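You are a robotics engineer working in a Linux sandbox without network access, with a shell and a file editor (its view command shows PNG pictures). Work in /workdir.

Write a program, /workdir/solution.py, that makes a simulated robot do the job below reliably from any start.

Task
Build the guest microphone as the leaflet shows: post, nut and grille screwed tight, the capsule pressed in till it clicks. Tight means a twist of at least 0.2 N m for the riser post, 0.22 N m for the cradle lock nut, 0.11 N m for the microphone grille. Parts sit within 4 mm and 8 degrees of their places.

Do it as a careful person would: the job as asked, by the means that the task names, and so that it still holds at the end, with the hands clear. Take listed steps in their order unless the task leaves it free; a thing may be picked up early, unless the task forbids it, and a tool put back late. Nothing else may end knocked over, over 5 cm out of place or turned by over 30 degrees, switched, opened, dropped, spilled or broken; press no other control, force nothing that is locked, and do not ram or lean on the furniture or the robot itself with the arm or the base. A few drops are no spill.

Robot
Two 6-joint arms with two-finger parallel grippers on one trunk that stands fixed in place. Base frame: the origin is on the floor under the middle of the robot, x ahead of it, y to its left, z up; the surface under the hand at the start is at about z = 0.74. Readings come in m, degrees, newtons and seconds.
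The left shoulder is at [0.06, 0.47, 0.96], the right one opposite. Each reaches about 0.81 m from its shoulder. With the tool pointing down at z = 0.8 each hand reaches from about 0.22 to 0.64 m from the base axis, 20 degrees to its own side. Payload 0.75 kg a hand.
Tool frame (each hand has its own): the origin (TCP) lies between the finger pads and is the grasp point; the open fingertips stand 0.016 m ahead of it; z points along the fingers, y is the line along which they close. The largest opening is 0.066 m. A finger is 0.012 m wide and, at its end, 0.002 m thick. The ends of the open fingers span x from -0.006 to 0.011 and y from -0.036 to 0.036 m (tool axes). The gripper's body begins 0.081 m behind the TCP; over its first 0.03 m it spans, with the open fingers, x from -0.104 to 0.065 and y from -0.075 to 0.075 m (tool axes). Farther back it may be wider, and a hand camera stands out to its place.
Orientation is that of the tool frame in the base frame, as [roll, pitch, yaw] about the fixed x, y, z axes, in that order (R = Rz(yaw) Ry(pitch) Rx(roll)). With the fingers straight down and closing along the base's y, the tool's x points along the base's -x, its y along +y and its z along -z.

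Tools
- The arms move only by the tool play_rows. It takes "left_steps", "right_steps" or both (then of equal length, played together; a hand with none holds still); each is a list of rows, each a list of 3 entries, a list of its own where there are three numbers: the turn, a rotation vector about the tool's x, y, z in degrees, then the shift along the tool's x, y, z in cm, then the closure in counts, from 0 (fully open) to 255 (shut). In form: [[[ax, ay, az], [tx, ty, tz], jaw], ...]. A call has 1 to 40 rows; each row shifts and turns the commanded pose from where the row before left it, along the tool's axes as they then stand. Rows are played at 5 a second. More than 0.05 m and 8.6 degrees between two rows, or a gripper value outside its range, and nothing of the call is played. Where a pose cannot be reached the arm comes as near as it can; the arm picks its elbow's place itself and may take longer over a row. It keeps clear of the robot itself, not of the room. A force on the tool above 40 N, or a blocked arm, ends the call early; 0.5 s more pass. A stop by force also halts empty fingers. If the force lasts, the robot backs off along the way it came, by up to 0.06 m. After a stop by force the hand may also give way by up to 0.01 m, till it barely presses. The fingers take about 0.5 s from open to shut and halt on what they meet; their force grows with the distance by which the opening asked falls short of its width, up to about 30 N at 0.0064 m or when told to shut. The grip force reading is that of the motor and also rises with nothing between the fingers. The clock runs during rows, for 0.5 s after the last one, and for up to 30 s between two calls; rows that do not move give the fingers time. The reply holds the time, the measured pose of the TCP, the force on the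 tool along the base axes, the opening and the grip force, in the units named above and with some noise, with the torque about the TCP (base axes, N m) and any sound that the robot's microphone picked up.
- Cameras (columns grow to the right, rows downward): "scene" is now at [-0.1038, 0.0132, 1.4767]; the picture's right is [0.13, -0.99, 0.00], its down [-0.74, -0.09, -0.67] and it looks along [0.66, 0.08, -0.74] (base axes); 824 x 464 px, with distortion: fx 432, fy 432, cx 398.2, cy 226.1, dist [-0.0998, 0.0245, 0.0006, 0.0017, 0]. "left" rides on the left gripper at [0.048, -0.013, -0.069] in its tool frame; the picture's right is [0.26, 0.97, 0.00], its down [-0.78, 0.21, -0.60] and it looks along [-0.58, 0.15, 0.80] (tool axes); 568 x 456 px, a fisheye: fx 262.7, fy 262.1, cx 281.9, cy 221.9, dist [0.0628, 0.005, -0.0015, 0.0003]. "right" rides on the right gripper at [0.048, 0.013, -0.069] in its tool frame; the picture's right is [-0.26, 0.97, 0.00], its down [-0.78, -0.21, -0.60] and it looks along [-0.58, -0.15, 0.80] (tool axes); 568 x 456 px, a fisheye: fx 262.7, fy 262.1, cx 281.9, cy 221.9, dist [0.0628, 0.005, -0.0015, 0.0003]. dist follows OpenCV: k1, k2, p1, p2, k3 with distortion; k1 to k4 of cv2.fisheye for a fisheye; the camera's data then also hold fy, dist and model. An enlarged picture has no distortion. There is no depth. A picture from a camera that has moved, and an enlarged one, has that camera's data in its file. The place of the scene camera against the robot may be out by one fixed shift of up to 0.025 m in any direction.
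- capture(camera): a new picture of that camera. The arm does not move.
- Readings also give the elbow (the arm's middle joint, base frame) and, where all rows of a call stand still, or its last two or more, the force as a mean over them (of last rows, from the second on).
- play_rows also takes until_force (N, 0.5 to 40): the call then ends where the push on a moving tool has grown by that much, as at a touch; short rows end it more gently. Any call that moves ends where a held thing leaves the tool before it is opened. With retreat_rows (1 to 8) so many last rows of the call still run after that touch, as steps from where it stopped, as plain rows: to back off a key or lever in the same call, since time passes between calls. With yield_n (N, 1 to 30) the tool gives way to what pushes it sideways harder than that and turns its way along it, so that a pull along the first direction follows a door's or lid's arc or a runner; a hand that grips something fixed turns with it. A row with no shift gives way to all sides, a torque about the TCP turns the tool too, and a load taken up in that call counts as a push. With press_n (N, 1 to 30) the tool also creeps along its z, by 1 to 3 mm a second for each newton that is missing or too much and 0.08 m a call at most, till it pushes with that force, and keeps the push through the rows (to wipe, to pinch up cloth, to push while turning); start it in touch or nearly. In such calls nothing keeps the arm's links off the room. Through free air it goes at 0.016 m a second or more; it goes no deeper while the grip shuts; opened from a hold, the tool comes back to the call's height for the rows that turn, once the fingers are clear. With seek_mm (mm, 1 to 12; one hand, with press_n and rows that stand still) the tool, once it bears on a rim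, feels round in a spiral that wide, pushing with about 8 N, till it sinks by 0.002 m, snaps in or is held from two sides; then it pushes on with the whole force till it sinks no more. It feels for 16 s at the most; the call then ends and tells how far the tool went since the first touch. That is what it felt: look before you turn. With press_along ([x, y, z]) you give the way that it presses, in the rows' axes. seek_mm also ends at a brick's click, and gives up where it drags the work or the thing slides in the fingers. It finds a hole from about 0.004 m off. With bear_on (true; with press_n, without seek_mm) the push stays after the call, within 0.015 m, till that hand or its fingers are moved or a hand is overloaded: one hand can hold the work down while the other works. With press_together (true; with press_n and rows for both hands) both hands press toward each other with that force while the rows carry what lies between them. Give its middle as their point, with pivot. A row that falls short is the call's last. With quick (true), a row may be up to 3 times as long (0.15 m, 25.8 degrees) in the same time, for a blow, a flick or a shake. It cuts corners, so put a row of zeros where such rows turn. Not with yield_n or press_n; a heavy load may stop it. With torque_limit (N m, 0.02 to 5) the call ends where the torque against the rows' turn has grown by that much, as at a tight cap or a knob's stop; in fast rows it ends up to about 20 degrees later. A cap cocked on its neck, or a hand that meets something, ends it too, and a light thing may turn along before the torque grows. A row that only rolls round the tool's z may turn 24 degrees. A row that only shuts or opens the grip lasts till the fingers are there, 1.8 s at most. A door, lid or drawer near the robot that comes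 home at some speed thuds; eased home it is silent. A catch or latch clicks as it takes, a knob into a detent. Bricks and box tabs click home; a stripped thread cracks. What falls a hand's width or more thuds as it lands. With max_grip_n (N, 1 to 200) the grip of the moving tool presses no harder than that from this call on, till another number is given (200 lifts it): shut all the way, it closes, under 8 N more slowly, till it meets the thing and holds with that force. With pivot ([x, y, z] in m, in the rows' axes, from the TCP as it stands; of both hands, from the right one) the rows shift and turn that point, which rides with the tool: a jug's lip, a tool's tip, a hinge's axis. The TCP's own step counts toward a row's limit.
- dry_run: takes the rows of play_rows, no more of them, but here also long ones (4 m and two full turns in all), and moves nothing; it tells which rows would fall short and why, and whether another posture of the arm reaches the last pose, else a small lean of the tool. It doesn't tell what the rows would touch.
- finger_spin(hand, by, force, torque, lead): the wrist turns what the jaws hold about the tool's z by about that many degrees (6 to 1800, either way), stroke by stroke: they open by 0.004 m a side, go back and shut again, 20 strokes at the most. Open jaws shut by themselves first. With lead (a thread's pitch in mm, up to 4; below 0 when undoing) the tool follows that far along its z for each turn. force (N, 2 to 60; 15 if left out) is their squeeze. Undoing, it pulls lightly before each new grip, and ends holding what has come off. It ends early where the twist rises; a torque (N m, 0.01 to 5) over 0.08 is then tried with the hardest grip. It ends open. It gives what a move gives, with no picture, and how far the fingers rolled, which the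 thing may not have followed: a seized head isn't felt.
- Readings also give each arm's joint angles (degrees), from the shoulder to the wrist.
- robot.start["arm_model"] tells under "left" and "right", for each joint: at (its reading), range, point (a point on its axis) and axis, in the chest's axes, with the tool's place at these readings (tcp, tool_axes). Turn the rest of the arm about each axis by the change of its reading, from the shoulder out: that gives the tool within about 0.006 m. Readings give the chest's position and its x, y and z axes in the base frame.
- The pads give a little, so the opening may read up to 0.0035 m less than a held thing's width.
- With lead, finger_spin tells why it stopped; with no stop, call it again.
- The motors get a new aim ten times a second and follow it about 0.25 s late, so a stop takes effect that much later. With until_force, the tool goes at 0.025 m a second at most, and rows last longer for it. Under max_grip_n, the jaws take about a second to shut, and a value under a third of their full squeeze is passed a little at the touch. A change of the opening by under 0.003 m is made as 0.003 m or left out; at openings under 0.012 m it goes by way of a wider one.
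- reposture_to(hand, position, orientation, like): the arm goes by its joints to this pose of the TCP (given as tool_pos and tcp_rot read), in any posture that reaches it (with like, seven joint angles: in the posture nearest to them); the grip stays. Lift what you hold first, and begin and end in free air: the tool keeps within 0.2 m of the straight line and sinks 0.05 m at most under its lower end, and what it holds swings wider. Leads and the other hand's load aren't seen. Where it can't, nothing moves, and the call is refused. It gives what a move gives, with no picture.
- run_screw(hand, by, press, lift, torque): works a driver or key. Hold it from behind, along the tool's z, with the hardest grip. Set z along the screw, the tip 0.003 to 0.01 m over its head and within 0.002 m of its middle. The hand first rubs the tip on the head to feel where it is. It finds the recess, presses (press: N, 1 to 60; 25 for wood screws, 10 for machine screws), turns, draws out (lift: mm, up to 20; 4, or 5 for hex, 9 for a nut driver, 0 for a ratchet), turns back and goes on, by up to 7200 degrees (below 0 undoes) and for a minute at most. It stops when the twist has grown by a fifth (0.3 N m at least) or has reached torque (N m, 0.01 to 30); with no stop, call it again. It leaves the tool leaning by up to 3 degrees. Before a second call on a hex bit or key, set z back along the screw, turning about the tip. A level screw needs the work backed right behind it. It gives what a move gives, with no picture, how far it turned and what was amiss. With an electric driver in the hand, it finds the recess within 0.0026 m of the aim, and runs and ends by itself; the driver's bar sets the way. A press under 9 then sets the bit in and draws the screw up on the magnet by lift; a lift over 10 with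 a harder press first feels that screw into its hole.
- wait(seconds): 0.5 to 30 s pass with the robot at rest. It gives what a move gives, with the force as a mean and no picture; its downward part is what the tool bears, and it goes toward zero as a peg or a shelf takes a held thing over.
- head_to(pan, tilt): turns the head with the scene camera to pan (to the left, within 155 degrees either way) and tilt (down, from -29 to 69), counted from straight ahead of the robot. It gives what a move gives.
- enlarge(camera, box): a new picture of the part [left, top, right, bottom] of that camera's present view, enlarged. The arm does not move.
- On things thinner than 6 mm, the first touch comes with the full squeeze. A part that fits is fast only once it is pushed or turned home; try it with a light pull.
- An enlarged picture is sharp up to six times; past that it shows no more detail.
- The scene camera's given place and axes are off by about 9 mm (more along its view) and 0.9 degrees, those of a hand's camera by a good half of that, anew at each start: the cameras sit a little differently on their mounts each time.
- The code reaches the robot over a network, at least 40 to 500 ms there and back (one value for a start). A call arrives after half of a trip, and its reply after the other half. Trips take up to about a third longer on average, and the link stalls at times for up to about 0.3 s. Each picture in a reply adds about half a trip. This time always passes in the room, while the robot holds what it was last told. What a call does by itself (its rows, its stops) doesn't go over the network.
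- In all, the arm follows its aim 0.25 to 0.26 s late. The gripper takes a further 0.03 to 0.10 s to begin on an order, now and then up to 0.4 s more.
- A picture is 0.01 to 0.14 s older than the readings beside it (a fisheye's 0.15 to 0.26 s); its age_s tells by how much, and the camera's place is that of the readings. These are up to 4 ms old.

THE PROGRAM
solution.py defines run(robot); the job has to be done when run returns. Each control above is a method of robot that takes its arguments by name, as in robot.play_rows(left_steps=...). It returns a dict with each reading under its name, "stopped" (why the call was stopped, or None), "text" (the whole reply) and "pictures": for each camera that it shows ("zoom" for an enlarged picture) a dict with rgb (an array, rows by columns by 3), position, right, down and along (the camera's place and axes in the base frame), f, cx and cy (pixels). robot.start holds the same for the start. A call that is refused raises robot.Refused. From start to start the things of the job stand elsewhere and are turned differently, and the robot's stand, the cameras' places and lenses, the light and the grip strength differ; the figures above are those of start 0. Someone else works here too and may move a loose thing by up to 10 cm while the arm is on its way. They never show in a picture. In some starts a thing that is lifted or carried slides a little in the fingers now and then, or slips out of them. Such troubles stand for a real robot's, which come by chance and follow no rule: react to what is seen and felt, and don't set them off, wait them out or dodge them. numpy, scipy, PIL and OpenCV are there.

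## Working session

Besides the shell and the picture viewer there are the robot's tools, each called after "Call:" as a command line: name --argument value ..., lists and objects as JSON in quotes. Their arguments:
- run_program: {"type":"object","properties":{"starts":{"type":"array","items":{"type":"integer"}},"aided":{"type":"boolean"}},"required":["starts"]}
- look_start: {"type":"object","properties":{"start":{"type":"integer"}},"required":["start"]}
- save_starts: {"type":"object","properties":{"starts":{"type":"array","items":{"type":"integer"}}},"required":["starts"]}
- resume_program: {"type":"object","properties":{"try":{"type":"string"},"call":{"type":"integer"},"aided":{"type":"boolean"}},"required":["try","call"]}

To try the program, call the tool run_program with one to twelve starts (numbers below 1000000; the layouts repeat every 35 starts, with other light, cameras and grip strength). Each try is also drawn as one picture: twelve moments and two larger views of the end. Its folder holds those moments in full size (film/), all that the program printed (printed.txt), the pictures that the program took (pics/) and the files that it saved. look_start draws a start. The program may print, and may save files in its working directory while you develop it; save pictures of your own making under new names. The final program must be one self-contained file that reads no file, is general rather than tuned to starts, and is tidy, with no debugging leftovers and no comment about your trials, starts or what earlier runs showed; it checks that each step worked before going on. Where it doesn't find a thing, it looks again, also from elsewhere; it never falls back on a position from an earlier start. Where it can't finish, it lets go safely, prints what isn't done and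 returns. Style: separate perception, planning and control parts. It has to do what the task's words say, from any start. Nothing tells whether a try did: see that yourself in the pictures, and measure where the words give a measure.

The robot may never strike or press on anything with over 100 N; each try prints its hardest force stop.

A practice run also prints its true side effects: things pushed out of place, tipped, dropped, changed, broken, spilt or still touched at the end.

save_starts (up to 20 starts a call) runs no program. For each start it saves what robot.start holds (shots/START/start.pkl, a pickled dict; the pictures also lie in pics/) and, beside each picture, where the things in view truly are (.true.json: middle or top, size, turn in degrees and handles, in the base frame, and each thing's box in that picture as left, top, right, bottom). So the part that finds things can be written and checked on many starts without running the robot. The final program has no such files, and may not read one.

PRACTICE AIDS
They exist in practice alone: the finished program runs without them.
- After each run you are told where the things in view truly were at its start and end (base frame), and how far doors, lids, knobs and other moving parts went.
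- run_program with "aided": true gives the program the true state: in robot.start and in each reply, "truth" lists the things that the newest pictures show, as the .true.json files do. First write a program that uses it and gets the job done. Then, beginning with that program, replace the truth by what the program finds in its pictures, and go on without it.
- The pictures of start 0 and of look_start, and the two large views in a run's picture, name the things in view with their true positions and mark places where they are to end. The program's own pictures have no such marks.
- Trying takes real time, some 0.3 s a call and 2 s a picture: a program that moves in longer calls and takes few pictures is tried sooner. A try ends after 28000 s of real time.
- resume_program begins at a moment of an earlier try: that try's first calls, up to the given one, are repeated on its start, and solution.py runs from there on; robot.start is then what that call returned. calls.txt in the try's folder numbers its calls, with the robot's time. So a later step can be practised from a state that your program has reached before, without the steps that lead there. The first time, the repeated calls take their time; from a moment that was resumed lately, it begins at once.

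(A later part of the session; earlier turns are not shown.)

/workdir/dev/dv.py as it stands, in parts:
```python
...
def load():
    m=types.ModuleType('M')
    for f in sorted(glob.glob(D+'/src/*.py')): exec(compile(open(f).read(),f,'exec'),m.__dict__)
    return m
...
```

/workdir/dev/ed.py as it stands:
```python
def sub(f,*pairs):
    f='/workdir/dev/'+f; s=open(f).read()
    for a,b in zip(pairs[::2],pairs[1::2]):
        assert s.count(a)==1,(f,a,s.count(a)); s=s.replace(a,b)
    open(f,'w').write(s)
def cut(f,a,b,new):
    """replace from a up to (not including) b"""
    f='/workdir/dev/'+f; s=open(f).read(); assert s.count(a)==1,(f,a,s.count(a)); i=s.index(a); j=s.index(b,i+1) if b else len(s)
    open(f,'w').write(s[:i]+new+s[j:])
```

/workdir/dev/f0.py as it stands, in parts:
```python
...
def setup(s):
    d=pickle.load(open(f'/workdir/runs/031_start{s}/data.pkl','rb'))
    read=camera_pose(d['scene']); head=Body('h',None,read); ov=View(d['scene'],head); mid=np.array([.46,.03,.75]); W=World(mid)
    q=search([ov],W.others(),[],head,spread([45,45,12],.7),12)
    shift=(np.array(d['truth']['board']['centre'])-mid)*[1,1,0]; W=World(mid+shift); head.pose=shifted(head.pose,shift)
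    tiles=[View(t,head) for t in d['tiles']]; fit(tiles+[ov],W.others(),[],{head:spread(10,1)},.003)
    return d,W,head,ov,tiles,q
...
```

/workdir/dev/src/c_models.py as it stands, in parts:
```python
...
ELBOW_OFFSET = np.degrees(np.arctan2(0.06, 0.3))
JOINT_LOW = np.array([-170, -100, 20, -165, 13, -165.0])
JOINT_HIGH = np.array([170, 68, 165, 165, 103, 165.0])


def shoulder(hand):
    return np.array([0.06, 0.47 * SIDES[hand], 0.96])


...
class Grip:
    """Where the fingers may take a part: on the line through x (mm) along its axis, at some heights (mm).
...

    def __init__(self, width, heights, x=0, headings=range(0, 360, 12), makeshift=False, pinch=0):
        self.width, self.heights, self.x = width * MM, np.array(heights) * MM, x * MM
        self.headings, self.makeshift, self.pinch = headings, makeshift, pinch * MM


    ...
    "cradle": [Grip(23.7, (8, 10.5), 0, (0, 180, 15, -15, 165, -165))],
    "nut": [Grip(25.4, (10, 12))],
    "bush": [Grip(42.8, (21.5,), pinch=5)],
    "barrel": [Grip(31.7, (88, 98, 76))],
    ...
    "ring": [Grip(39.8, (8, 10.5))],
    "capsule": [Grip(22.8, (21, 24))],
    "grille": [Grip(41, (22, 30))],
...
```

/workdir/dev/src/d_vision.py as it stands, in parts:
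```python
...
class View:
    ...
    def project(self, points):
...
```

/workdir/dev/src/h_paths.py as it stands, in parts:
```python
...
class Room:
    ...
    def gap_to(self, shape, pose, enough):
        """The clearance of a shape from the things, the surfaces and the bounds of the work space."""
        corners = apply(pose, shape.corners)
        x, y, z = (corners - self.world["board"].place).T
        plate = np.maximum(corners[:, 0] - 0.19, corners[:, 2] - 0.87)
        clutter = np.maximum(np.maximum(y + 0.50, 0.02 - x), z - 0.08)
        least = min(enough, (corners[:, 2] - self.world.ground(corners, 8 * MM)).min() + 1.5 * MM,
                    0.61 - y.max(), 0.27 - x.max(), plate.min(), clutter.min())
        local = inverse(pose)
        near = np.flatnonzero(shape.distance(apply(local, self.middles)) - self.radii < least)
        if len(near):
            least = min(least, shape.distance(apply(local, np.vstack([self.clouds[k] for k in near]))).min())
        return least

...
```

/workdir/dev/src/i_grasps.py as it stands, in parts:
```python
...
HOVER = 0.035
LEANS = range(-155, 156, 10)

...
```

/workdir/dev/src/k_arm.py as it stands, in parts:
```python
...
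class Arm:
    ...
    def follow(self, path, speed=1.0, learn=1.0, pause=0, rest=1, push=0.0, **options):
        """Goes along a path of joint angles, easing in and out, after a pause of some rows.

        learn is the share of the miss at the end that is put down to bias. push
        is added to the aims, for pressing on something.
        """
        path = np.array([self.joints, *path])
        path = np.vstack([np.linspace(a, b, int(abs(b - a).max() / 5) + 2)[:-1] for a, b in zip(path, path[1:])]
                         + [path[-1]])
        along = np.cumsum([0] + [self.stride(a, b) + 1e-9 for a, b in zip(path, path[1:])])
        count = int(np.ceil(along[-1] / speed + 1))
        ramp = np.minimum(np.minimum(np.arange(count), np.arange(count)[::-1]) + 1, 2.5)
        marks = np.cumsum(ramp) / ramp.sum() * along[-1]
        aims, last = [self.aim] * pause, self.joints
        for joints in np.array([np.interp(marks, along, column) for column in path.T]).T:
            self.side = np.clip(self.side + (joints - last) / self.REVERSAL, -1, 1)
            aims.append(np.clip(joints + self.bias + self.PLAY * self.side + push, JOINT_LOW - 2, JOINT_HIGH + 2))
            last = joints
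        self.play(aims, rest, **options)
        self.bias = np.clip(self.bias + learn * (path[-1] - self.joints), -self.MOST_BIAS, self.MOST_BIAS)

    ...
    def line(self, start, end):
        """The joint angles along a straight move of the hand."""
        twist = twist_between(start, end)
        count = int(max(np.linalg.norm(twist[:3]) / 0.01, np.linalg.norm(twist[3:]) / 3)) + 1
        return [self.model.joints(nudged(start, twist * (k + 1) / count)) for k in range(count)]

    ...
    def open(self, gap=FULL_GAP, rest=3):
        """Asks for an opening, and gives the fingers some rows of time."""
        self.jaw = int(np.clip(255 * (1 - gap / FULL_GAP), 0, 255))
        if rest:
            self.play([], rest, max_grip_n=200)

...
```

View /workdir/dev/v/b.png

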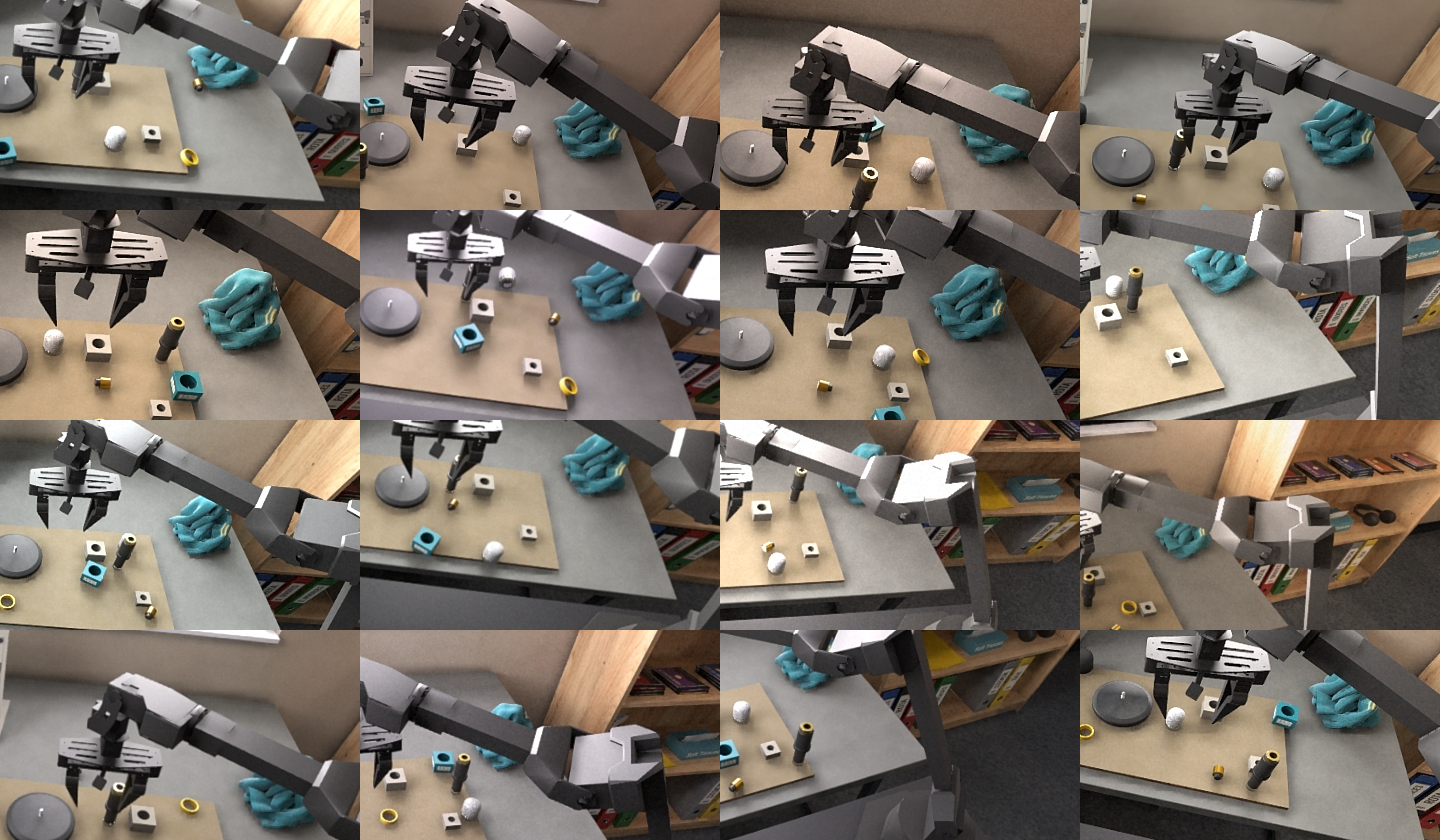

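```bash
cd /workdir/dev; export OPENBLAS_NUM_THREADS=1; cat > t_cl.py <<'E'
from f0 import *
import json
ims=[]
for s in (14,3,19):
    d,W,head,ov,tiles,q=setup(s); B=W['board'].place
    X,Y=np.meshgrid(np.arange(.32,-.08,-.0008),np.arange(-.34,-.74,-.0008),indexing='ij')
    P=np.stack([X+B[0],Y+B[1],0*X+.74],-1); px=ov.project(P)
    im=cv2.remap(ov.rgb[...,::-1].copy(),px.astype(np.float32),None,cv2.INTER_CUBIC)
    for y in (-.45,-.5,-.55,-.6,-.65): c=int((-.34-y)/.0008); cv2.line(im,(c,0),(c,500),(0,0,255),1); cv2.putText(im,str(y),(c,15),0,.4,(0,255,255))
    for x in (0,.05,.1,.15,.2,.25): r=int((.32-x)/.0008); cv2.line(im,(0,r),(500,r),(0,0,255),1); cv2.putText(im,str(x),(0,r),0,.4,(0,255,255))
    ims.append(im); print((head.place-B).round(2))
cv2.imwrite('v/b.png',np.hstack(ims))
L=[]
for s in range(20):
    for t in json.load(open(glob.glob(f'/workdir/shots/{s}/pics/*scene.true.json')[0]))['things']:
        c=np.array(t['centre']); dd=min(np.hypot(*(c-shoulder(h))[:2]) for h in SIDES)
        if t['name'].split()[-1] not in('foot','board'): L.append((round(dd,3),s,t['name'].split()[-1],t['centre']))
print(*sorted(L,reverse=True)[:12],sep='\n')
E
python t_cl.py
```

```text
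[-0.62 -0.04  0.71]
[-0.57 -0.09  0.71]
[-0.59  0.01  0.72]
(np.float64(0.735), 8, 'leaflet', [0.79, 0.383, 0.873])
(np.float64(0.734), 18, 'leaflet', [0.787, 0.368, 0.873])
(np.float64(0.715), 3, 'capsule', [0.664, -0.088, 0.752])
(np.float64(0.707), 11, 'capsule', [0.62, -0.038, 0.752])
(np.float64(0.693), 5, 'barrel', [0.622, 0.064, 0.809])
(np.float64(0.689), 16, 'bush', [0.654, 0.12, 0.758])
(np.float64(0.682), 4, 'leaflet', [0.741, 0.432, 0.873])
(np.float64(0.681), 1, 'windscreen', [0.644, 0.12, 0.772])
(np.float64(0.672), 13, 'ring', [0.628, -0.111, 0.755])
(np.float64(0.665), 3, 'flag', [0.632, 0.13, 0.765])
(np.float64(0.663), 19, 'capsule', [0.648, -0.163, 0.754])
(np.float64(0.66), 12, 'windscreen', [0.654, 0.182, 0.776])
```

View /workdir/dev/v/b.png

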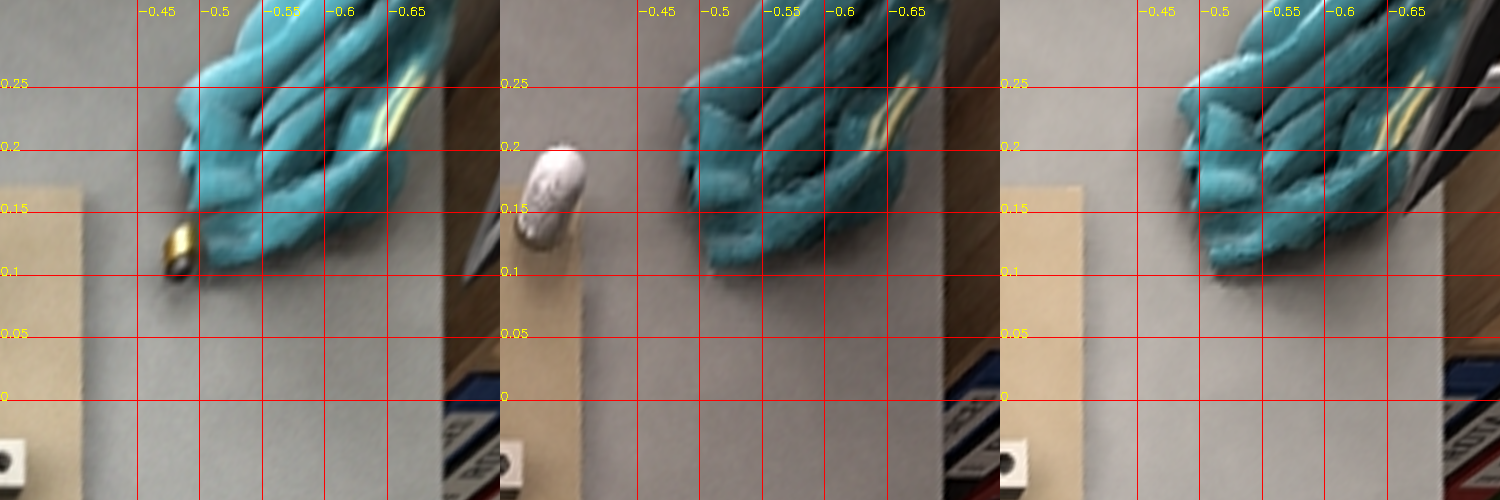

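```bash
cd /workdir/dev; export OPENBLAS_NUM_THREADS=1; python - <<'E'
from ed import *
sub('src/h_paths.py','np.maximum(np.maximum(y + 0.50, 0.02 - x), z - 0.08)','np.max([y + 0.50, 0.10 - x, z - 0.09, 0.7 * (z + y + 0.505)], axis=0)')
sub('src/c_models.py','''JOINT_LOW = np.array([-170, -100, 20, -165, 13, -165.0])
JOINT_HIGH = np.array([170, 68, 165, 165, 103, 165.0])''','''JOINT_LOW = np.array([-170, -100, 20, -165, 13, -165.0])
JOINT_HIGH = np.array([170, 71, 165, 165, 103, 165.0])
AIM_LOW, AIM_HIGH = JOINT_LOW - 2, JOINT_HIGH + [2, -1.1, 2, 2, 2, 2]''',
'headings=range(0, 360, 12)','headings=range(0, 360, 10)',
'''"nut": [Grip(25.4, (10, 12))],''','''"nut": [Grip(25.4, (10, 12)), Grip(25.4, (5.5,), makeshift=True)],''',
'''"bush": [Grip(42.8, (21.5,), pinch=5)],''','''"bush": [Grip(42.8, (21.5,), pinch=5), Grip(30.8, (8,), makeshift=True, pinch=5)],''',
'''"capsule": [Grip(22.8, (21, 24))],''','''"capsule": [Grip(22.8, (21, 24)), Grip(22.8, (14,), makeshift=True)],''')
sub('src/k_arm.py','JOINT_LOW - 2, JOINT_HIGH + 2','AIM_LOW, AIM_HIGH')
sub('src/i_grasps.py','LEANS = range(-155, 156, 10)','LEANS = range(-160, 161, 5)')
E
(python mock.py 3 7 19 2>&1 | uniq > o1 & python mock.py 14 16 4 2>&1 | uniq > o2; wait); cat o1 o2 | cut -c1-700 | head -50
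```

```text
== 3 sim 1314 calls 581 cpu 35
  washer:l-10/10c1.3 >l-10/10c1.3 | post:l75/15c0.9 >l75/75c0.5 orbl30/90 orbl40/50 | cradle:l-5/5c1.3 >l-5/5c0.9 | nut:l-15/15c1.1 >l-15/15c0.9 orbl35/100 orbl35/70 | bush:l50/50c0.9 >l50/50c1.1 | barrel:l-70/70c0.9 >l-70/70c0.4 | flag:l60/54c2.8 >l60/60c0.5 | ring:r-55/33c1.1 >r-55/55c1.4 | capsule:r-40/50c1.7 >r-40/40c0.9 | grille:r55/55c1.0 >r55/55c0.5 orbl35/100 orbl35/70 | windscreen:l55/55c1.2 >l55/55c0.5 
 
== 7 sim 1345 calls 588 cpu 42
  washer:l-35/35c1.3 >l-35/35c1.4 | post:l-65/25c1.5 >l-65/65c0.6 orbl35/100 orbl55/50 | cradle:l-40/40c1.3 >l-40/40c1.1 | nut:l-45/25c1.1 >l-45/45c0.8 orbl35/100 orbl35/70 | bush:l45/45c0.9 >l45/45c1.1 | barrel:r-60/60c0.9 >r-60/60c0.4 | flag:r-50/50c0.9 >r-50/50c0.5 | ring:r-10/10c1.1 >r-10/10c1.3 | capsule:r80/14c3.3 >r80/80c0.8 | grille:r-55/55c0.9 >r-55/55c0.5 orbl50/100 orbl35/70 | windscreen:l60/60c1.2 >l60/60c0.5 
 
== 19 sim 1383 calls 618 cpu 40
  washer:l-35/35c1.3 >l-35/35c1.5 | post:l70/20c0.9 >l70/70c0.5 orbl35/100 orbr45/50 | cradle:l-50/50c1.1 >l-50/50c1.1 | nut:l-35/35c1.2 >l-35/35c0.9 orbl35/100 orbl35/70 | bush:l55/55c1.0 >l55/55c1.2 | barrel:r-35/35c0.9 >r-35/35c0.4 | flag:r-25/25c1.0 >r-25/25c0.5 | ring:r-20/20c1.1 >r-20/20c1.4 | capsule:r-135/45c1.7 >side0r-135/45c1.4 capsule:r80/10c0.9 >r80/80c0.8 | grille:r-125/34c1.1 >side-0r-125/35c0.5 grille:r-80/10c0.9 >r-80/80c0.5 orbl50/80 orbl45/70 | windscreen:l-55/55c1.2 >l-55/55c0.6 
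 
== 14 sim 1334 calls 598 cpu 28
  washer:l-35/35c1.3 >l-35/35c1.5 | post:l80/14c1.7 >l80/80c0.7 orbl35/100 orbr45/50 | cradle:l-50/50c1.1 >l-50/50c1.0 | nut:l-35/35c1.2 >l-35/35c0.9 orbl35/100 orbl35/70 | bush:l65/65c1.0 >l65/65c1.2 | barrel:r65/65c0.9 >r65/65c0.5 | flag:r45/45c1.0 >r45/45c0.6 | ring:r-65/46c1.2 >r-65/65c1.4 | capsule:r100/10c1.0 >side0r100/10c0.8 capsule:r80/10c0.9 >r80/80c0.8 | grille:r-55/55c0.9 >r-55/55c0.5 orbl50/80 orbl45/70 | windscreen:l55/55c1.2 >l55/55c0.5 
 
== 16 sim 1360 calls 605 cpu 35
  washer:l-35/35c1.3 >l-35/35c1.5 | post:l40/50c1.0 >l40/40c0.5 orbl35/100 orbr45/50 | cradle:l-50/50c1.1 >l-50/50c1.1 | nut:l-35/35c1.2 >l-35/35c0.9 orbl35/100 orbl35/70 | bush:l-120/48c1.4 >side0l-120/51c0.4 bush:l-60/9c0.9 >l-60/60c1.2 | barrel:r-70/70c0.9 >r-70/70c0.4 | flag:r25/25c1.1 >r25/25c0.5 | ring:r-20/20c1.1 >r-20/20c1.4 | capsule:r75/15c0.9 >r75/75c0.8 | grille:r-50/50c0.9 >r-50/50c0.5 orbl50/80 orbl45/70 | windscreen:l60/60c1.2 >l60/60c0.6 
 
== 4 sim 1340 calls 592 cpu 38
  washer:l-10/10c1.2 >l-10/10c1.3 | post:l60/27c1.0 >l60/60c0.5 orbl35/100 orbl55/50 | cradle:l-50/50c1.1 >l-50/50c1.0 | nut:l-10/10c0.9 >l-10/10c0.9 orbl35/100 orbl35/70 | bush:l55/55c0.9 >l55/55c1.1 | barrel:r60/60c0.9 >r60/60c0.4 | flag:r-35/35c1.0 >r-35/35c0.5 | ring:r-65/43c1.0 >r-65/65c1.4 | capsule:r80/11c0.9 >r80/80c0.8 | grille:r-115/23c1.0 >side-0r-115/25c0.5 grille:r-80/10c0.9 >r-80/80c0.5 orbl35/100 orbl35/70 | windscreen:l-50/50c1.1 >l-50/50c0.5 
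 
```

Call:
run_program --starts '[0,3,4,7,14,16,19]' --aided true

```text
start 0: the program ran to its end; ended at 2504 s after 1293 calls; force stops 0; side effects: none; picture: runs/042_start0/film.png
truly, at the start (base frame, m): red damping washer middle [0.467, 0.282, 0.754], turned -101.0 degrees; grey shock cradle middle [0.373, 0.347, 0.759], turned -112.0 degrees; red cradle bush middle [0.475, 0.356, 0.762], turned -175.0 degrees; microphone barrel middle [0.403, -0.179, 0.809], turned -29.0 degrees; teal station flag middle [0.623, -0.22, 0.766], turned -54.0 degrees; yellow marker ring middle [0.315, -0.266, 0.755], turned -127.0 degrees; foam windscreen middle [0.398, 0.197, 0.776], turned -53.0 degrees; riser post middle [0.603, 0.375, 0.761], turned -10.0 degrees; cradle lock nut middle [0.481, 0.187, 0.756], turned 100.0 degrees; microphone capsule middle [0.358, -0.088, 0.761], turned 98.0 degrees; microphone grille middle [0.505, -0.322, 0.774], turned 142.0 degrees; beige parts board middle [0.465, 0.035, 0.76], turned -90.0 degrees; cast microphone foot middle [0.505, 0.035, 0.772], turned -90.0 degrees
truly, at the end (base frame, m): red damping washer middle [0.498, 0.045, 0.778], turned -110.0 degrees; grey shock cradle middle [0.497, 0.04, 0.848], turned -89.0 degrees; red cradle bush middle [0.499, -0.012, 0.853], turned -114.0 degrees; microphone barrel middle [0.498, -0.012, 0.87], turned -104.0 degrees; teal station flag middle [0.498, -0.011, 0.889], turned -89.0 degrees; yellow marker ring middle [0.499, -0.012, 0.91], turned 128.0 degrees; foam windscreen middle [0.5, -0.012, 0.956], turned 34.0 degrees; riser post middle [0.497, 0.044, 0.823], turned 76.0 degrees; cradle lock nut middle [0.497, 0.044, 0.856], turned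 104.0 degrees; microphone grille middle [0.498, -0.012, 0.943], turned 175.0 degrees

start 3: the program ran to its end; ended at 2280 s after 1236 calls; force stops 0; side effects: none; picture: runs/042_start3/film.png
truly, at the start (base frame, m): red damping washer middle [0.592, 0.325, 0.754], turned 85.0 degrees; grey shock cradle middle [0.409, 0.447, 0.759], turned 16.0 degrees; red cradle bush middle [0.546, 0.418, 0.762], turned -26.0 degrees; microphone barrel middle [0.389, 0.118, 0.809], turned 109.0 degrees; teal station flag middle [0.632, 0.13, 0.765], turned -151.0 degrees; yellow marker ring middle [0.296, -0.238, 0.752], turned 144.0 degrees; foam windscreen middle [0.521, 0.254, 0.776], turned -65.0 degrees; riser post middle [0.489, 0.344, 0.761], turned -47.0 degrees; cradle lock nut middle [0.598, 0.271, 0.756], turned 93.0 degrees; microphone capsule middle [0.664, -0.088, 0.752], turned 147.0 degrees; microphone grille middle [0.594, -0.282, 0.774], turned -152.0 degrees; beige parts board middle [0.465, 0.085, 0.76], turned -90.0 degrees; cast microphone foot middle [0.505, 0.085, 0.772], turned -90.0 degrees
truly, at the end (base frame, m): red damping washer middle [0.503, 0.088, 0.778], turned -12.0 degrees; grey shock cradle middle [0.502, 0.083, 0.848], turned -96.0 degrees; red cradle bush middle [0.497, 0.032, 0.853], turned -71.0 degrees; microphone barrel middle [0.497, 0.032, 0.87], turned -179.0 degrees; teal station flag middle [0.498, 0.032, 0.889], turned -98.0 degrees; yellow marker ring middle [0.498, 0.033, 0.91], turned 58.0 degrees; foam windscreen middle [0.499, 0.031, 0.957], turned 6.0 degrees; riser post middle [0.503, 0.087, 0.823], turned 101.0 degrees; cradle lock nut middle [0.503, 0.087, 0.856], turned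 -27.0 degrees; microphone grille middle [0.497, 0.033, 0.943], turned -117.0 degrees
Trying again: the cradle left the left hand.
Trying again: the fingers have not closed on the flag.
Trying again: the fingers do not get round the capsule.

start 4: the program ran to its end; ended at 7248 s after 4642 calls; force stops 0; side effects: none; picture: runs/042_start4/film.png
truly, at the start (base frame, m): red damping washer middle [0.435, 0.22, 0.754], turned 161.0 degrees; grey shock cradle middle [0.335, 0.351, 0.759], turned -90.0 degrees; red cradle bush middle [0.553, 0.235, 0.762], turned 129.0 degrees; microphone barrel middle [0.528, -0.149, 0.809], turned 146.0 degrees; teal station flag middle [0.396, -0.151, 0.766], turned 117.0 degrees; yellow marker ring middle [0.311, -0.373, 0.753], turned -32.0 degrees; foam windscreen middle [0.334, 0.192, 0.776], turned 34.0 degrees; riser post middle [0.39, 0.274, 0.761], turned -77.0 degrees; cradle lock nut middle [0.408, 0.364, 0.756], turned -126.0 degrees; microphone capsule middle [0.487, -0.362, 0.761], turned 52.0 degrees; microphone grille middle [0.618, -0.259, 0.761], turned 81.0 degrees; beige parts board middle [0.415, 0.035, 0.76], turned -90.0 degrees; cast microphone foot middle [0.455, 0.035, 0.772], turned -90.0 degrees; microphone leaflet middle [0.741, 0.432, 0.873], turned -80.0 degrees
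truly, at the end (base frame, m): red damping washer middle [0.278, 0.214, 0.778], turned -145.0 degrees; grey shock cradle middle [0.326, 0.36, 0.759], turned -90.0 degrees; red cradle bush middle [0.544, 0.244, 0.762], turned 129.0 degrees; microphone barrel middle [0.519, -0.14, 0.809], turned 146.0 degrees; teal station flag middle [0.387, -0.142, 0.766], turned 117.0 degrees; yellow marker ring middle [0.308, -0.382, 0.745], turned -30.0 degrees; foam windscreen middle [0.273, 0.317, 0.776], turned 21.0 degrees; riser post middle [0.278, 0.214, 0.823], turned -55.0 degrees; cradle lock nut middle [0.399, 0.373, 0.756], turned -126.0 degrees; microphone capsule middle [0.477, -0.431, 0.752], turned 93.0 degrees; microphone grille middle [0.618, -0.259, 0.761], turned 81.0 degrees; cast microphone foot middle [0.278, 0.214, 0.772], turned -146.0 degrees; beige parts board middle [0.406, 0.044, 0.76], turned -90.0 degrees
Trying again: the post does not come tight.
Trying again: the post does not come tight.
Trying again: the post does not come tight.
Trying again: the post does not come tight.
Trying again: the post does not come tight.
Trying again: the post does not come tight.
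Trying again: the post does not come tight.
Trying again: the post does not come tight.
Trying again: the left arm was stopped: out of reach.
Trying again: the left arm was stopped: out of reach.
Trying again: the left arm was stopped: out of reach.
Trying again: the left arm was stopped: out of reach.
Trying again: the left arm was stopped: out of reach.
The left arm stays where it is: the left arm was stopped: out of reach.

start 7: the program ran to its end; ended at 2293 s after 1257 calls; force stops 0; side effects: none; picture: runs/042_start7/film.png
truly, at the start (base frame, m): red damping washer middle [0.361, 0.156, 0.754], turned -156.0 degrees; grey shock cradle middle [0.392, 0.275, 0.759], turned -14.0 degrees; red cradle bush middle [0.512, 0.348, 0.762], turned -91.0 degrees; microphone barrel middle [0.447, -0.296, 0.809], turned -164.0 degrees; teal station flag middle [0.406, -0.223, 0.766], turned 155.0 degrees; yellow marker ring middle [0.309, -0.003, 0.755], turned -153.0 degrees; foam windscreen middle [0.462, 0.154, 0.776], turned -24.0 degrees; riser post middle [0.544, 0.28, 0.761], turned -159.0 degrees; cradle lock nut middle [0.585, 0.137, 0.749], turned -128.0 degrees; microphone capsule middle [0.302, -0.355, 0.761], turned 144.0 degrees; microphone grille middle [0.519, -0.33, 0.774], turned 143.0 degrees; cast microphone foot middle [0.455, -0.015, 0.772], turned -90.0 degrees; beige parts board middle [0.415, -0.015, 0.76], turned -90.0 degrees
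truly, at the end (base frame, m): red damping washer middle [0.453, -0.012, 0.778], turned -148.0 degrees; grey shock cradle middle [0.452, -0.014, 0.848], turned -84.0 degrees; red cradle bush middle [0.458, -0.066, 0.853], turned 146.0 degrees; microphone barrel middle [0.459, -0.066, 0.87], turned -130.0 degrees; teal station flag middle [0.459, -0.065, 0.889], turned -84.0 degrees; yellow marker ring middle [0.459, -0.065, 0.91], turned 108.0 degrees; foam windscreen middle [0.459, -0.067, 0.956], turned 58.0 degrees; riser post middle [0.452, -0.011, 0.823], turned 56.0 degrees; cradle lock nut middle [0.452, -0.011, 0.856], turned 133.0 degrees; microphone grille middle [0.459, -0.066, 0.943], turned 174.0 degrees

start 14: the program ran to its end; ended at 892 s after 497 calls; force stops 0; side effects: none; picture: runs/042_start14/film.png
truly, at the start (base frame, m): red damping washer middle [0.503, 0.383, 0.754], turned 164.0 degrees; grey shock cradle middle [0.435, 0.351, 0.759], turned -90.0 degrees; red cradle bush middle [0.59, 0.402, 0.762], turned -75.0 degrees; microphone barrel middle [0.569, -0.133, 0.809], turned 98.0 degrees; teal station flag middle [0.361, 0.03, 0.766], turned 18.0 degrees; yellow marker ring middle [0.394, -0.373, 0.753], turned 68.0 degrees; foam windscreen middle [0.554, 0.197, 0.776], turned -154.0 degrees; riser post middle [0.543, 0.275, 0.761], turned -32.0 degrees; cradle lock nut middle [0.642, 0.345, 0.756], turned 80.0 degrees; microphone capsule middle [0.617, -0.442, 0.752], turned -88.0 degrees; microphone grille middle [0.415, -0.21, 0.774], turned 7.0 degrees; beige parts board middle [0.515, 0.035, 0.76], turned -90.0 degrees; cast microphone foot middle [0.555, 0.035, 0.772], turned -90.0 degrees
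truly, at the end (base frame, m): red damping washer middle [0.529, 0.029, 0.778], turned 97.0 degrees; grey shock cradle middle [0.529, 0.026, 0.848], turned -98.0 degrees; red cradle bush middle [0.59, 0.402, 0.762], turned -75.0 degrees; microphone barrel middle [0.569, -0.133, 0.809], turned 98.0 degrees; teal station flag middle [0.361, 0.03, 0.766], turned 18.0 degrees; yellow marker ring middle [0.394, -0.375, 0.752], turned 68.0 degrees; foam windscreen middle [0.554, 0.197, 0.776], turned -154.0 degrees; riser post middle [0.529, 0.03, 0.823], turned 78.0 degrees; cradle lock nut middle [0.556, -0.081, 0.756], turned -127.0 degrees; microphone capsule middle [0.617, -0.442, 0.752], turned -88.0 degrees; microphone grille middle [0.415, -0.21, 0.774], turned 7.0 degrees
Trying again: the nut does not stand straight on its thread.
Trying again: the left arm was stopped: stopped in row 5 (left hand): the arm was blocked (hand on something outside); the commanded pose is now the measured one.
Trying again: no grasp of the nut is free.
Trying again: no grasp of the nut is free.
Trying again: no grasp of the nut is free.
Trying again: no grasp of the nut is free.
Trying again: no grasp of the nut is free.
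Trying again: no grasp of the nut is free.
Trying again: no grasp of the nut is free.
Trying again: no grasp of the nut is free.
Trying again: no grasp of the nut is free.
Trying again: no grasp of the nut is free.

start 16: the program ran to its end; ended at 1967 s after 1108 calls; force stops 0; side effects: none; picture: runs/042_start16/film.png
truly, at the start (base frame, m): red damping washer middle [0.494, 0.14, 0.754], turned -94.0 degrees; grey shock cradle middle [0.401, 0.299, 0.759], turned -90.0 degrees; red cradle bush middle [0.654, 0.12, 0.758], turned -98.0 degrees; microphone barrel middle [0.486, -0.215, 0.809], turned 149.0 degrees; teal station flag middle [0.617, -0.27, 0.766], turned -85.0 degrees; yellow marker ring middle [0.328, -0.086, 0.755], turned -7.0 degrees; foam windscreen middle [0.605, 0.242, 0.776], turned 43.0 degrees; riser post middle [0.464, 0.316, 0.761], turned -172.0 degrees; cradle lock nut middle [0.455, 0.256, 0.756], turned -6.0 degrees; microphone capsule middle [0.317, -0.326, 0.761], turned 157.0 degrees; microphone grille middle [0.412, -0.242, 0.774], turned -128.0 degrees; beige parts board middle [0.465, -0.015, 0.76], turned -90.0 degrees; cast microphone foot middle [0.505, -0.015, 0.772], turned -90.0 degrees
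truly, at the end (base frame, m): red damping washer middle [0.504, -0.014, 0.778], turned 158.0 degrees; grey shock cradle middle [0.504, -0.017, 0.848], turned -88.0 degrees; red cradle bush middle [0.506, -0.069, 0.853], turned 178.0 degrees; microphone barrel middle [0.506, -0.068, 0.87], turned 69.0 degrees; teal station flag middle [0.506, -0.068, 0.889], turned -90.0 degrees; yellow marker ring middle [0.506, -0.068, 0.91], turned -128.0 degrees; foam windscreen middle [0.507, -0.068, 0.956], turned -7.0 degrees; riser post middle [0.504, -0.013, 0.823], turned 95.0 degrees; cradle lock nut middle [0.504, -0.013, 0.856], turned -42.0 degrees; microphone grille middle [0.506, -0.068, 0.943], turned -117.0 degrees

start 19: the program ran to its end; ended at 2527 s after 1476 calls; force stops 0; side effects: none; picture: runs/042_start19/film.png
truly, at the start (base frame, m): red damping washer middle [0.542, 0.152, 0.754], turned 140.0 degrees; grey shock cradle middle [0.385, 0.301, 0.759], turned -90.0 degrees; red cradle bush middle [0.591, 0.286, 0.762], turned 28.0 degrees; microphone barrel middle [0.314, -0.253, 0.809], turned 119.0 degrees; teal station flag middle [0.452, -0.162, 0.766], turned -152.0 degrees; yellow marker ring middle [0.35, 0.003, 0.755], turned 132.0 degrees; foam windscreen middle [0.472, 0.257, 0.776], turned 8.0 degrees; riser post middle [0.409, 0.155, 0.761], turned 50.0 degrees; cradle lock nut middle [0.498, 0.336, 0.756], turned -164.0 degrees; microphone capsule middle [0.648, -0.163, 0.754], turned -23.0 degrees; microphone grille middle [0.67, -0.262, 0.76], turned 76.0 degrees; beige parts board middle [0.465, -0.015, 0.76], turned -90.0 degrees; cast microphone foot middle [0.505, -0.015, 0.772], turned -90.0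 degrees
truly, at the end (base frame, m): red damping washer middle [0.501, -0.02, 0.778], turned 93.0 degrees; grey shock cradle middle [0.5, -0.016, 0.848], turned 90.0 degrees; red cradle bush middle [0.59, 0.285, 0.762], turned 28.0 degrees; microphone barrel middle [0.313, -0.254, 0.809], turned 119.0 degrees; teal station flag middle [0.451, -0.163, 0.766], turned -152.0 degrees; yellow marker ring middle [0.349, 0.002, 0.755], turned 132.0 degrees; foam windscreen middle [0.471, 0.256, 0.776], turned 8.0 degrees; riser post middle [0.5, -0.02, 0.823], turned 34.0 degrees; cradle lock nut middle [0.5, -0.02, 0.857], turned 18.0 degrees; microphone capsule middle [0.648, -0.163, 0.754], turned -23.0 degrees; microphone grille middle [0.67, -0.262, 0.76], turned 76.0 degrees
Trying again: the post does not come tight.
Trying again: the post does not come tight.
Trying again: the cradle is not where it was thought to be.
```

```bash
cd /workdir; cat /tmp/mem.txt | tr '\n' ';' | cut -c1-900; echo; for d in runs/042*; do echo == $d; grep -E '^ *(\*\*|>>|GIVE|END|Trace|#|[A-Za-z]*Error)' $d/dbg.txt | cut -c1-150 | uniq | head -40; done
```

```text
22:49:19 320 1.28;22:51:19 1441 3.81;22:53:19 1253 1.68;22:55:19 1289 0.52;22:57:19 1294 0.16;22:59:19 1301 0.02;23:01:19 1310 0.10;23:03:19 1340 0.06;23:05:19 1373 0.17;23:07:19 1383 0.29;23:09:19 1433 0.29;23:11:19 1417 0.40;23:13:19 1233 0.09;23:15:19 1262 0.06;23:17:20 1263 0.26;23:19:20 1290 0.18;23:21:20 1250 0.08;23:23:20 1279 0.09;23:25:20 1285 0.10;23:27:20 1242 0.33;23:29:20 1300 0.37;23:31:20 1308 0.18;23:33:20 1313 0.11;23:35:20 1263 0.06;23:37:20 1268 0.25;23:39:20 1315 0.21;23:41:20 1317 0.11;23:43:20 1268 0.03;23:45:20 1329 0.04;23:47:20 1157 0.03;23:49:20 1143 0.10;23:51:20 1199 0.12;23:53:20 964 0.01;23:55:20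 1036 0.10;23:57:20 1035 0.01;23:59:20 1015 0.07;00:01:20 838 0.01;00:03:20 833 0.07;00:05:20 830 0.06;00:07:20 827 0.33;00:09:20 695 0.05;00:11:20 660 0.04;00:13:20 506 0.29;00:15:20 500 0.04;00:17:20 479 0.00;00:19:20 482 0.02;00:21:20 479 0.00;00:23:20 479 0.03;00

== runs/042_start0
** washer misfit s0.5 h0.4 t1.3 y0.0 foot:[505  35 772]y-90t0 washer:[ 0  1 28]y-81t0
 # 277 play_rows ['stopped in row 5 (left hand): the held thing left the tool; the commanded pose is now the measured one']
 # 549 play_rows ['stopped in row 3 (left hand): the held thing left the tool; the commanded pose is now the measured one']
** post misfit s0.0 h0.4 t2.2 y0.0 foot:[498  43 772]y-93t0 post:[ 0  0 73]y75t0
** cradle misfit s0.7 h0.5 t0.1 y-0.1 foot:[498  43 772]y-93t0 cradle:[ 1 -5 98]y-90t0
** nut misfit s0.6 h0.2 t0.3 y0.0 foot:[497  44 772]y-94t0 nut:[  0   0 106]y102t0
** bush misfit s0.5 h-0.1 t0.6 y0.0 foot:[497  44 772]y-94t0 bush:[  2 -56 103]y-114t0
** barrel misfit s0.4 h-0.8 t0.2 y0.0 foot:[497  44 772]y-94t0 barrel:[  2 -56 120]y-98t0
** flag misfit s0.9 h-0.3 t0.3 y0.6 foot:[497  44 772]y-94t0 flag:[  0 -57 139]y-88t0
** ring misfit s0.6 h-0.0 t0.3 y0.0 foot:[497  44 772]y-94t0 ring:[  2 -56 160]y123t0
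 # 1115 play_rows ['heard: snap']
** capsule misfit s0.4 h0.1 t2.7 y0.0 foot:[497  44 772]y-94t0 capsule:[  1 -56 185]y-93t0
** grille misfit s0.3 h0.4 t0.5 y0.0 foot:[497  44 772]y-94t0 grille:[  1 -55 193]y176t0
  # 1272 play_rows ['stopped in row 4 (left hand): the held thing left the tool; the commanded pose is now the measured one']
** windscreen misfit s0.9 h-0.0 t0.6 y0.0 foot:[497  44 772]y-94t0 windscreen:[  3 -56 206]y34t1
END t 2503.7 cpu 106 foot:[497  44 772]y-94t0 washer:[ 1  1 28]y-110t0 post:[ 0  0 73]y76t0 cradle:[ 0 -4 98]y-89t0 nut:[  0   0 106]y104t0 bush:[  2 
== runs/042_start14
  # 63 play_rows ['stopped in row 4 (left hand): the held thing left the tool; the commanded pose is now the measured one']
** washer misfit s0.5 h0.6 t1.2 y0.0 foot:[555  35 772]y-90t0 washer:[ 1  0 28]y93t0
** post misfit s0.5 h0.8 t0.1 y0.0 foot:[555  35 772]y-90t0 post:[ 0  0 73]y73t0
** cradle misfit s0.3 h0.7 t0.1 y-0.4 foot:[555  35 772]y-90t0 cradle:[ 0 -4 98]y-90t0
>> Trying again: the nut does not stand straight on its thread.
  # 440 play_rows ['stops so far: 1', 'stopped in row 5 (left hand): the arm was blocked (hand on something outside); the commanded pose is now the me
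  # 441 play_rows ['stops so far: 1']
  # 442 play_rows ['stops so far: 1']
  # 443 play_rows ['stops so far: 1']
  # 444 play_rows ['stops so far: 1']
   # 445 play_rows ['stops so far: 1']
   # 446 play_rows ['stops so far: 1']
   # 447 play_rows ['stops so far: 1']
  # 448 play_rows ['stops so far: 1']
  # 449 play_rows ['stops so far: 1']
  # 450 play_rows ['stops so far: 1']
>> Trying again: the left arm was stopped: stopped in row 5 (left hand): the arm was blocked (hand on something outside); the commanded pose is now th
 # 451 play_rows ['stops so far: 1']
 # 452 play_rows ['stops so far: 1']
 # 453 play_rows ['stops so far: 1']
  # 454 play_rows ['stops so far: 1']
  # 455 play_rows ['stops so far: 1']
>> Trying again: no grasp of the nut is free.
  # 460 play_rows ['stops so far: 1']
  # 461 play_rows ['stops so far: 1']
>> Trying again: no grasp of the nut is free.
  # 464 play_rows ['stops so far: 1']
  # 465 play_rows ['stops so far: 1']
>> Trying again: no grasp of the nut is free.
  # 468 play_rows ['stops so far: 1']
  # 469 play_rows ['stops so far: 1']
>> Trying again: no grasp of the nut is free.
  # 472 play_rows ['stops so far: 1']
  # 473 play_rows ['stops so far: 1']
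>> Trying again: no grasp of the nut is free.
  # 476 play_rows ['stops so far: 1']
  # 477 play_rows ['stops so far: 1']
>> Trying again: no grasp of the nut is free.
  # 480 play_rows ['stops so far: 1']
  # 481 play_rows ['stops so far: 1']
== runs/042_start16
  # 66 play_rows ['stopped in row 3 (left hand): the held thing left the tool; the commanded pose is now the measured one']
** washer misfit s0.6 h0.9 t1.0 y0.0 foot:[505 -15 772]y-90t0 washer:[ 1 -1 28]y167t0
** post misfit s0.8 h0.5 t0.5 y0.0 foot:[505 -16 772]y-90t0 post:[ 0  0 73]y94t0
** cradle misfit s0.6 h0.7 t0.2 y-0.3 foot:[505 -16 772]y-90t0 cradle:[ 1 -5 98]y-90t0
** nut misfit s0.6 h-0.1 t0.2 y0.0 foot:[503 -14 772]y-90t0 nut:[  0   0 106]y-43t0
** bush misfit s0.5 h0.3 t0.9 y0.0 foot:[503 -14 772]y-90t0 bush:[  1 -56 104]y176t1
** barrel misfit s0.4 h-0.7 t0.7 y0.0 foot:[503 -14 772]y-90t0 barrel:[  1 -56 120]y70t0
** flag misfit s0.8 h-0.3 t0.1 y0.6 foot:[503 -14 772]y-90t0 flag:[  2 -56 139]y-89t0
** ring misfit s0.6 h0.0 t0.1 y0.0 foot:[503 -14 772]y-90t0 ring:[  2 -55 160]y-126t0
 # 919 play_rows ['heard: snap']
** capsule misfit s0.3 h0.2 t1.3 y0.0 foot:[503 -14 772]y-90t0 capsule:[  2 -56 185]y-103t0
** grille misfit s0.5 h0.3 t0.1 y0.0 foot:[504 -13 772]y-90t0 grille:[  2 -55 193]y-117t0
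  # 1087 play_rows ['stopped in row 2 (left hand): the held thing left the tool; the commanded pose is now the measured one']
** windscreen misfit s1.2 h-0.2 t0.7 y0.0 foot:[504 -13 772]y-90t0 windscreen:[  3 -55 206]y-7t1
END t 1967.3 cpu 102 foot:[504 -13 772]y-90t0 washer:[ 0 -1 28]y158t0 post:[ 0  0 73]y95t0 cradle:[ 0 -4 98]y-88t0 nut:[  0   0 106]y-42t0 bush:[  2 -
== runs/042_start19
** washer misfit s0.2 h0.8 t1.0 y0.0 foot:[505 -15 772]y-90t0 washer:[ 0  1 28]y139t0
>> Trying again: the post does not come tight.
** post misfit s1.0 h0.3 t0.2 y0.0 foot:[500 -20 772]y-93t0 post:[ 0  0 73]y34t0
** cradle misfit s1.0 h0.7 t0.2 y-0.3 foot:[500 -20 772]y-93t0 cradle:[ 0 -5 98]y-90t0
>> Trying again: the cradle is not where it was thought to be.
KeyError: 'cradle'
END t 2514.6 cpu 116 foot:[500 -20 772]y-93t0 washer:[ 1  0 28]y93t0 post:[ 0  0 73]y34t0 cradle:[ 0  4 98]y90t0 nut:[  0   0 107]y18t0 bush:[ 90 305 
== runs/042_start3
  # 61 play_rows ['stopped in row 3 (left hand): the held thing left the tool; the commanded pose is now the measured one']
** washer misfit s0.3 h0.7 t1.2 y0.0 foot:[506  84 772]y-90t0 washer:[ 0  1 28]y-13t0
** post misfit s0.3 h0.8 t0.2 y0.0 foot:[505  85 772]y-90t0 post:[ 0  0 73]y118t0
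 # 318 play_rows ['stopped in row 5 (left hand): the held thing left the tool; the commanded pose is now the measured one']
>> Trying again: the cradle left the left hand.
** cradle misfit s0.9 h0.6 t0.2 y-0.1 foot:[505  85 772]y-90t0 cradle:[ 0 -5 98]y-90t0
** nut misfit s0.4 h-0.1 t1.1 y0.0 foot:[503  86 772]y-90t0 nut:[  0   0 106]y-31t0
** bush misfit s0.1 h0.2 t0.5 y0.0 foot:[503  86 772]y-90t0 bush:[ -9 -55 104]y-74t1
** barrel misfit s1.1 h-0.5 t0.3 y0.0 foot:[503  86 772]y-90t0 barrel:[-10 -54 120]y179t1
>> Trying again: the fingers have not closed on the flag.
** flag misfit s0.9 h-0.4 t0.7 y0.5 foot:[503  86 772]y-90t0 flag:[ -9 -55 139]y-99t0
** ring misfit s0.6 h0.1 t0.1 y0.0 foot:[503  86 772]y-90t0 ring:[ -9 -54 160]y56t0
>> Trying again: the fingers do not get round the capsule.
 # 1005 play_rows ['heard: snap']
** capsule misfit s0.6 h0.1 t1.7 y0.0 foot:[503  86 772]y-90t0 capsule:[ -9 -54 185]y51t0
** grille misfit s0.9 h0.0 t0.7 y0.0 foot:[503  87 772]y-90t0 grille:[ -6 -54 193]y-117t0
  # 1208 play_rows ['stopped in row 2 (left hand): the held thing left the tool; the commanded pose is now the measured one']
** windscreen misfit s2.2 h-0.1 t1.8 y0.0 foot:[503  87 772]y-90t0 windscreen:[ -4 -56 207]y6t1
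END t 2280.2 cpu 122 foot:[503  87 772]y-90t0 washer:[ 0  1 28]y-12t0 post:[ 0  0 73]y101t0 cradle:[-1 -4 98]y-96t0 nut:[  0   0 106]y-27t0 bush:[ -6 
== runs/042_start4
** washer misfit s1.1 h0.6 t1.1 y0.0 foot:[455  35 772]y-90t0 washer:[ 0  1 28]y-3t0
 # 341 play_rows ['stopped in row 1 (left hand): the held thing left the tool; the commanded pose is now the measured one']
 # 403 play_rows ['stopped in row 3 (left hand): the held thing left the tool; the commanded pose is now the measured one']
>> Trying again: the post does not come tight.
 # 810 play_rows ['stopped in row 3 (left hand): the held thing left the tool; the commanded pose is now the measured one']
>> Trying again: the post does not come tight.
 # 2895 play_rows ['stopped in row 3 (left hand): the held thing left the tool; the commanded pose is now the measured one']
>> Trying again: the post does not come tight.
 # 4354 play_rows ['stopped in row 3 (left hand): the held thing left the tool; the commanded pose is now the measured one']
 # 4389 play_rows ['stopped in row 4 (left hand): the held thing left the tool; the commanded pose is now the measured one']
 # 4396 play_rows ["left hand out of reach, approached as far as the arm can: row 1 (row 1: the arm can't take that pose from this posture; short by 0
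>> Trying again: the left arm was stopped: out of reach.
 # 4629 play_rows ["left hand out of reach, approached as far as the arm can: row 2 (row 2: the arm would meet the robot's body; short by 0.005 m and 
>> Trying again: the left arm was stopped: out of reach.
 # 4630 play_rows ["left hand out of reach, approached as far as the arm can: row 1 (row 1: the arm would meet the robot's body; short by 0.015 m and 
 # 4632 play_rows ["left hand out of reach, approached as far as the arm can: row 1 (row 1: the arm would meet the robot's body; short by 0.012 m and 
>> Trying again: the left arm was stopped: out of reach.
 # 4633 play_rows ["left hand out of reach, approached as far as the arm can: row 1 (row 1: the arm would meet the robot's body; short by 0.015 m and 
 # 4635 play_rows ["left hand out of reach, approached as far as the arm can: row 1 (row 1: the arm would meet the robot's body; short by 0.013 m and 
>> Trying again: the left arm was stopped: out of reach.
 # 4636 play_rows ["left hand out of reach, approached as far as the arm can: row 1 (row 1: the arm would meet the robot's body; short by 0.014 m and 
 # 4638 play_rows ["left hand out of reach, approached as far as the arm can: row 1 (row 1: the arm would meet the robot's body; short by 0.015 m and 
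>> Trying again: the left arm was stopped: out of reach.
GIVE UP the left arm was stopped: out of reach
# 4639 play_rows ["left hand out of reach, approached as far as the arm can: row 1 (row 1: the arm would meet the robot's body; short by 0.014 m and 1
# 4641 play_rows ["left hand out of reach, approached as far as the arm can: row 1 (row 1: the arm would meet the robot's body; short by 0.014 m and 1
>> The left arm stays where it is: the left arm was stopped: out of reach.
END t 7248.3 cpu 218 foot:[278 214 772]y-146t0 washer:[ 0  0 28]y-145t0 post:[ 0  0 73]y-55t0 cradle:[ 48 146   9]y-90t0 nut:[121 159   6]y-126t0 bush
== runs/042_start7
** washer misfit s1.0 h0.5 t1.1 y0.0 foot:[455 -15 772]y-90t0 washer:[ 1  0 28]y-126t0
** post misfit s0.2 h0.3 t0.2 y0.0 foot:[454 -14 772]y-91t0 post:[ 0  0 73]y55t0
** cradle misfit s0.3 h0.6 t0.2 y-5.3 foot:[454 -14 772]y-91t0 cradle:[ 0 -4 98]y-95t0
** nut misfit s0.4 h-0.2 t0.2 y0.0 foot:[452 -12 772]y-91t0 nut:[  0   0 106]y131t0
** bush misfit s0.3 h0.3 t0.3 y0.0 foot:[452 -12 772]y-91t0 bush:[  4 -55 103]y145t0
** barrel misfit s0.1 h-0.4 t0.1 y0.0 foot:[452 -12 772]y-91t0 barrel:[  4 -55 120]y-134t0
** flag misfit s0.7 h-0.3 t0.5 y0.2 foot:[452 -12 772]y-91t0 flag:[  4 -54 139]y-85t0
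** ring misfit s0.7 h0.0 t0.1 y0.0 foot:[452 -12 772]y-91t0 ring:[  5 -54 160]y116t0
 # 1016 play_rows ['heard: snap']
** capsule misfit s0.5 h0.3 t0.7 y0.0 foot:[452 -12 772]y-91t0 capsule:[  5 -54 185]y164t0
** grille misfit s0.4 h0.5 t0.1 y0.0 foot:[452 -11 772]y-91t0 grille:[  7 -55 193]y176t0
** windscreen misfit s1.9 h-0.2 t0.9 y0.0 foot:[452 -11 772]y-91t0 windscreen:[  7 -56 206]y58t1
END t 2292.4 cpu 112 foot:[452 -11 772]y-91t0 washer:[ 1 -1 28]y-148t0 post:[ 0  0 73]y56t0 cradle:[ 0 -3 98]y-84t0 nut:[  0   0 106]y133t0 bush:[  6 
```

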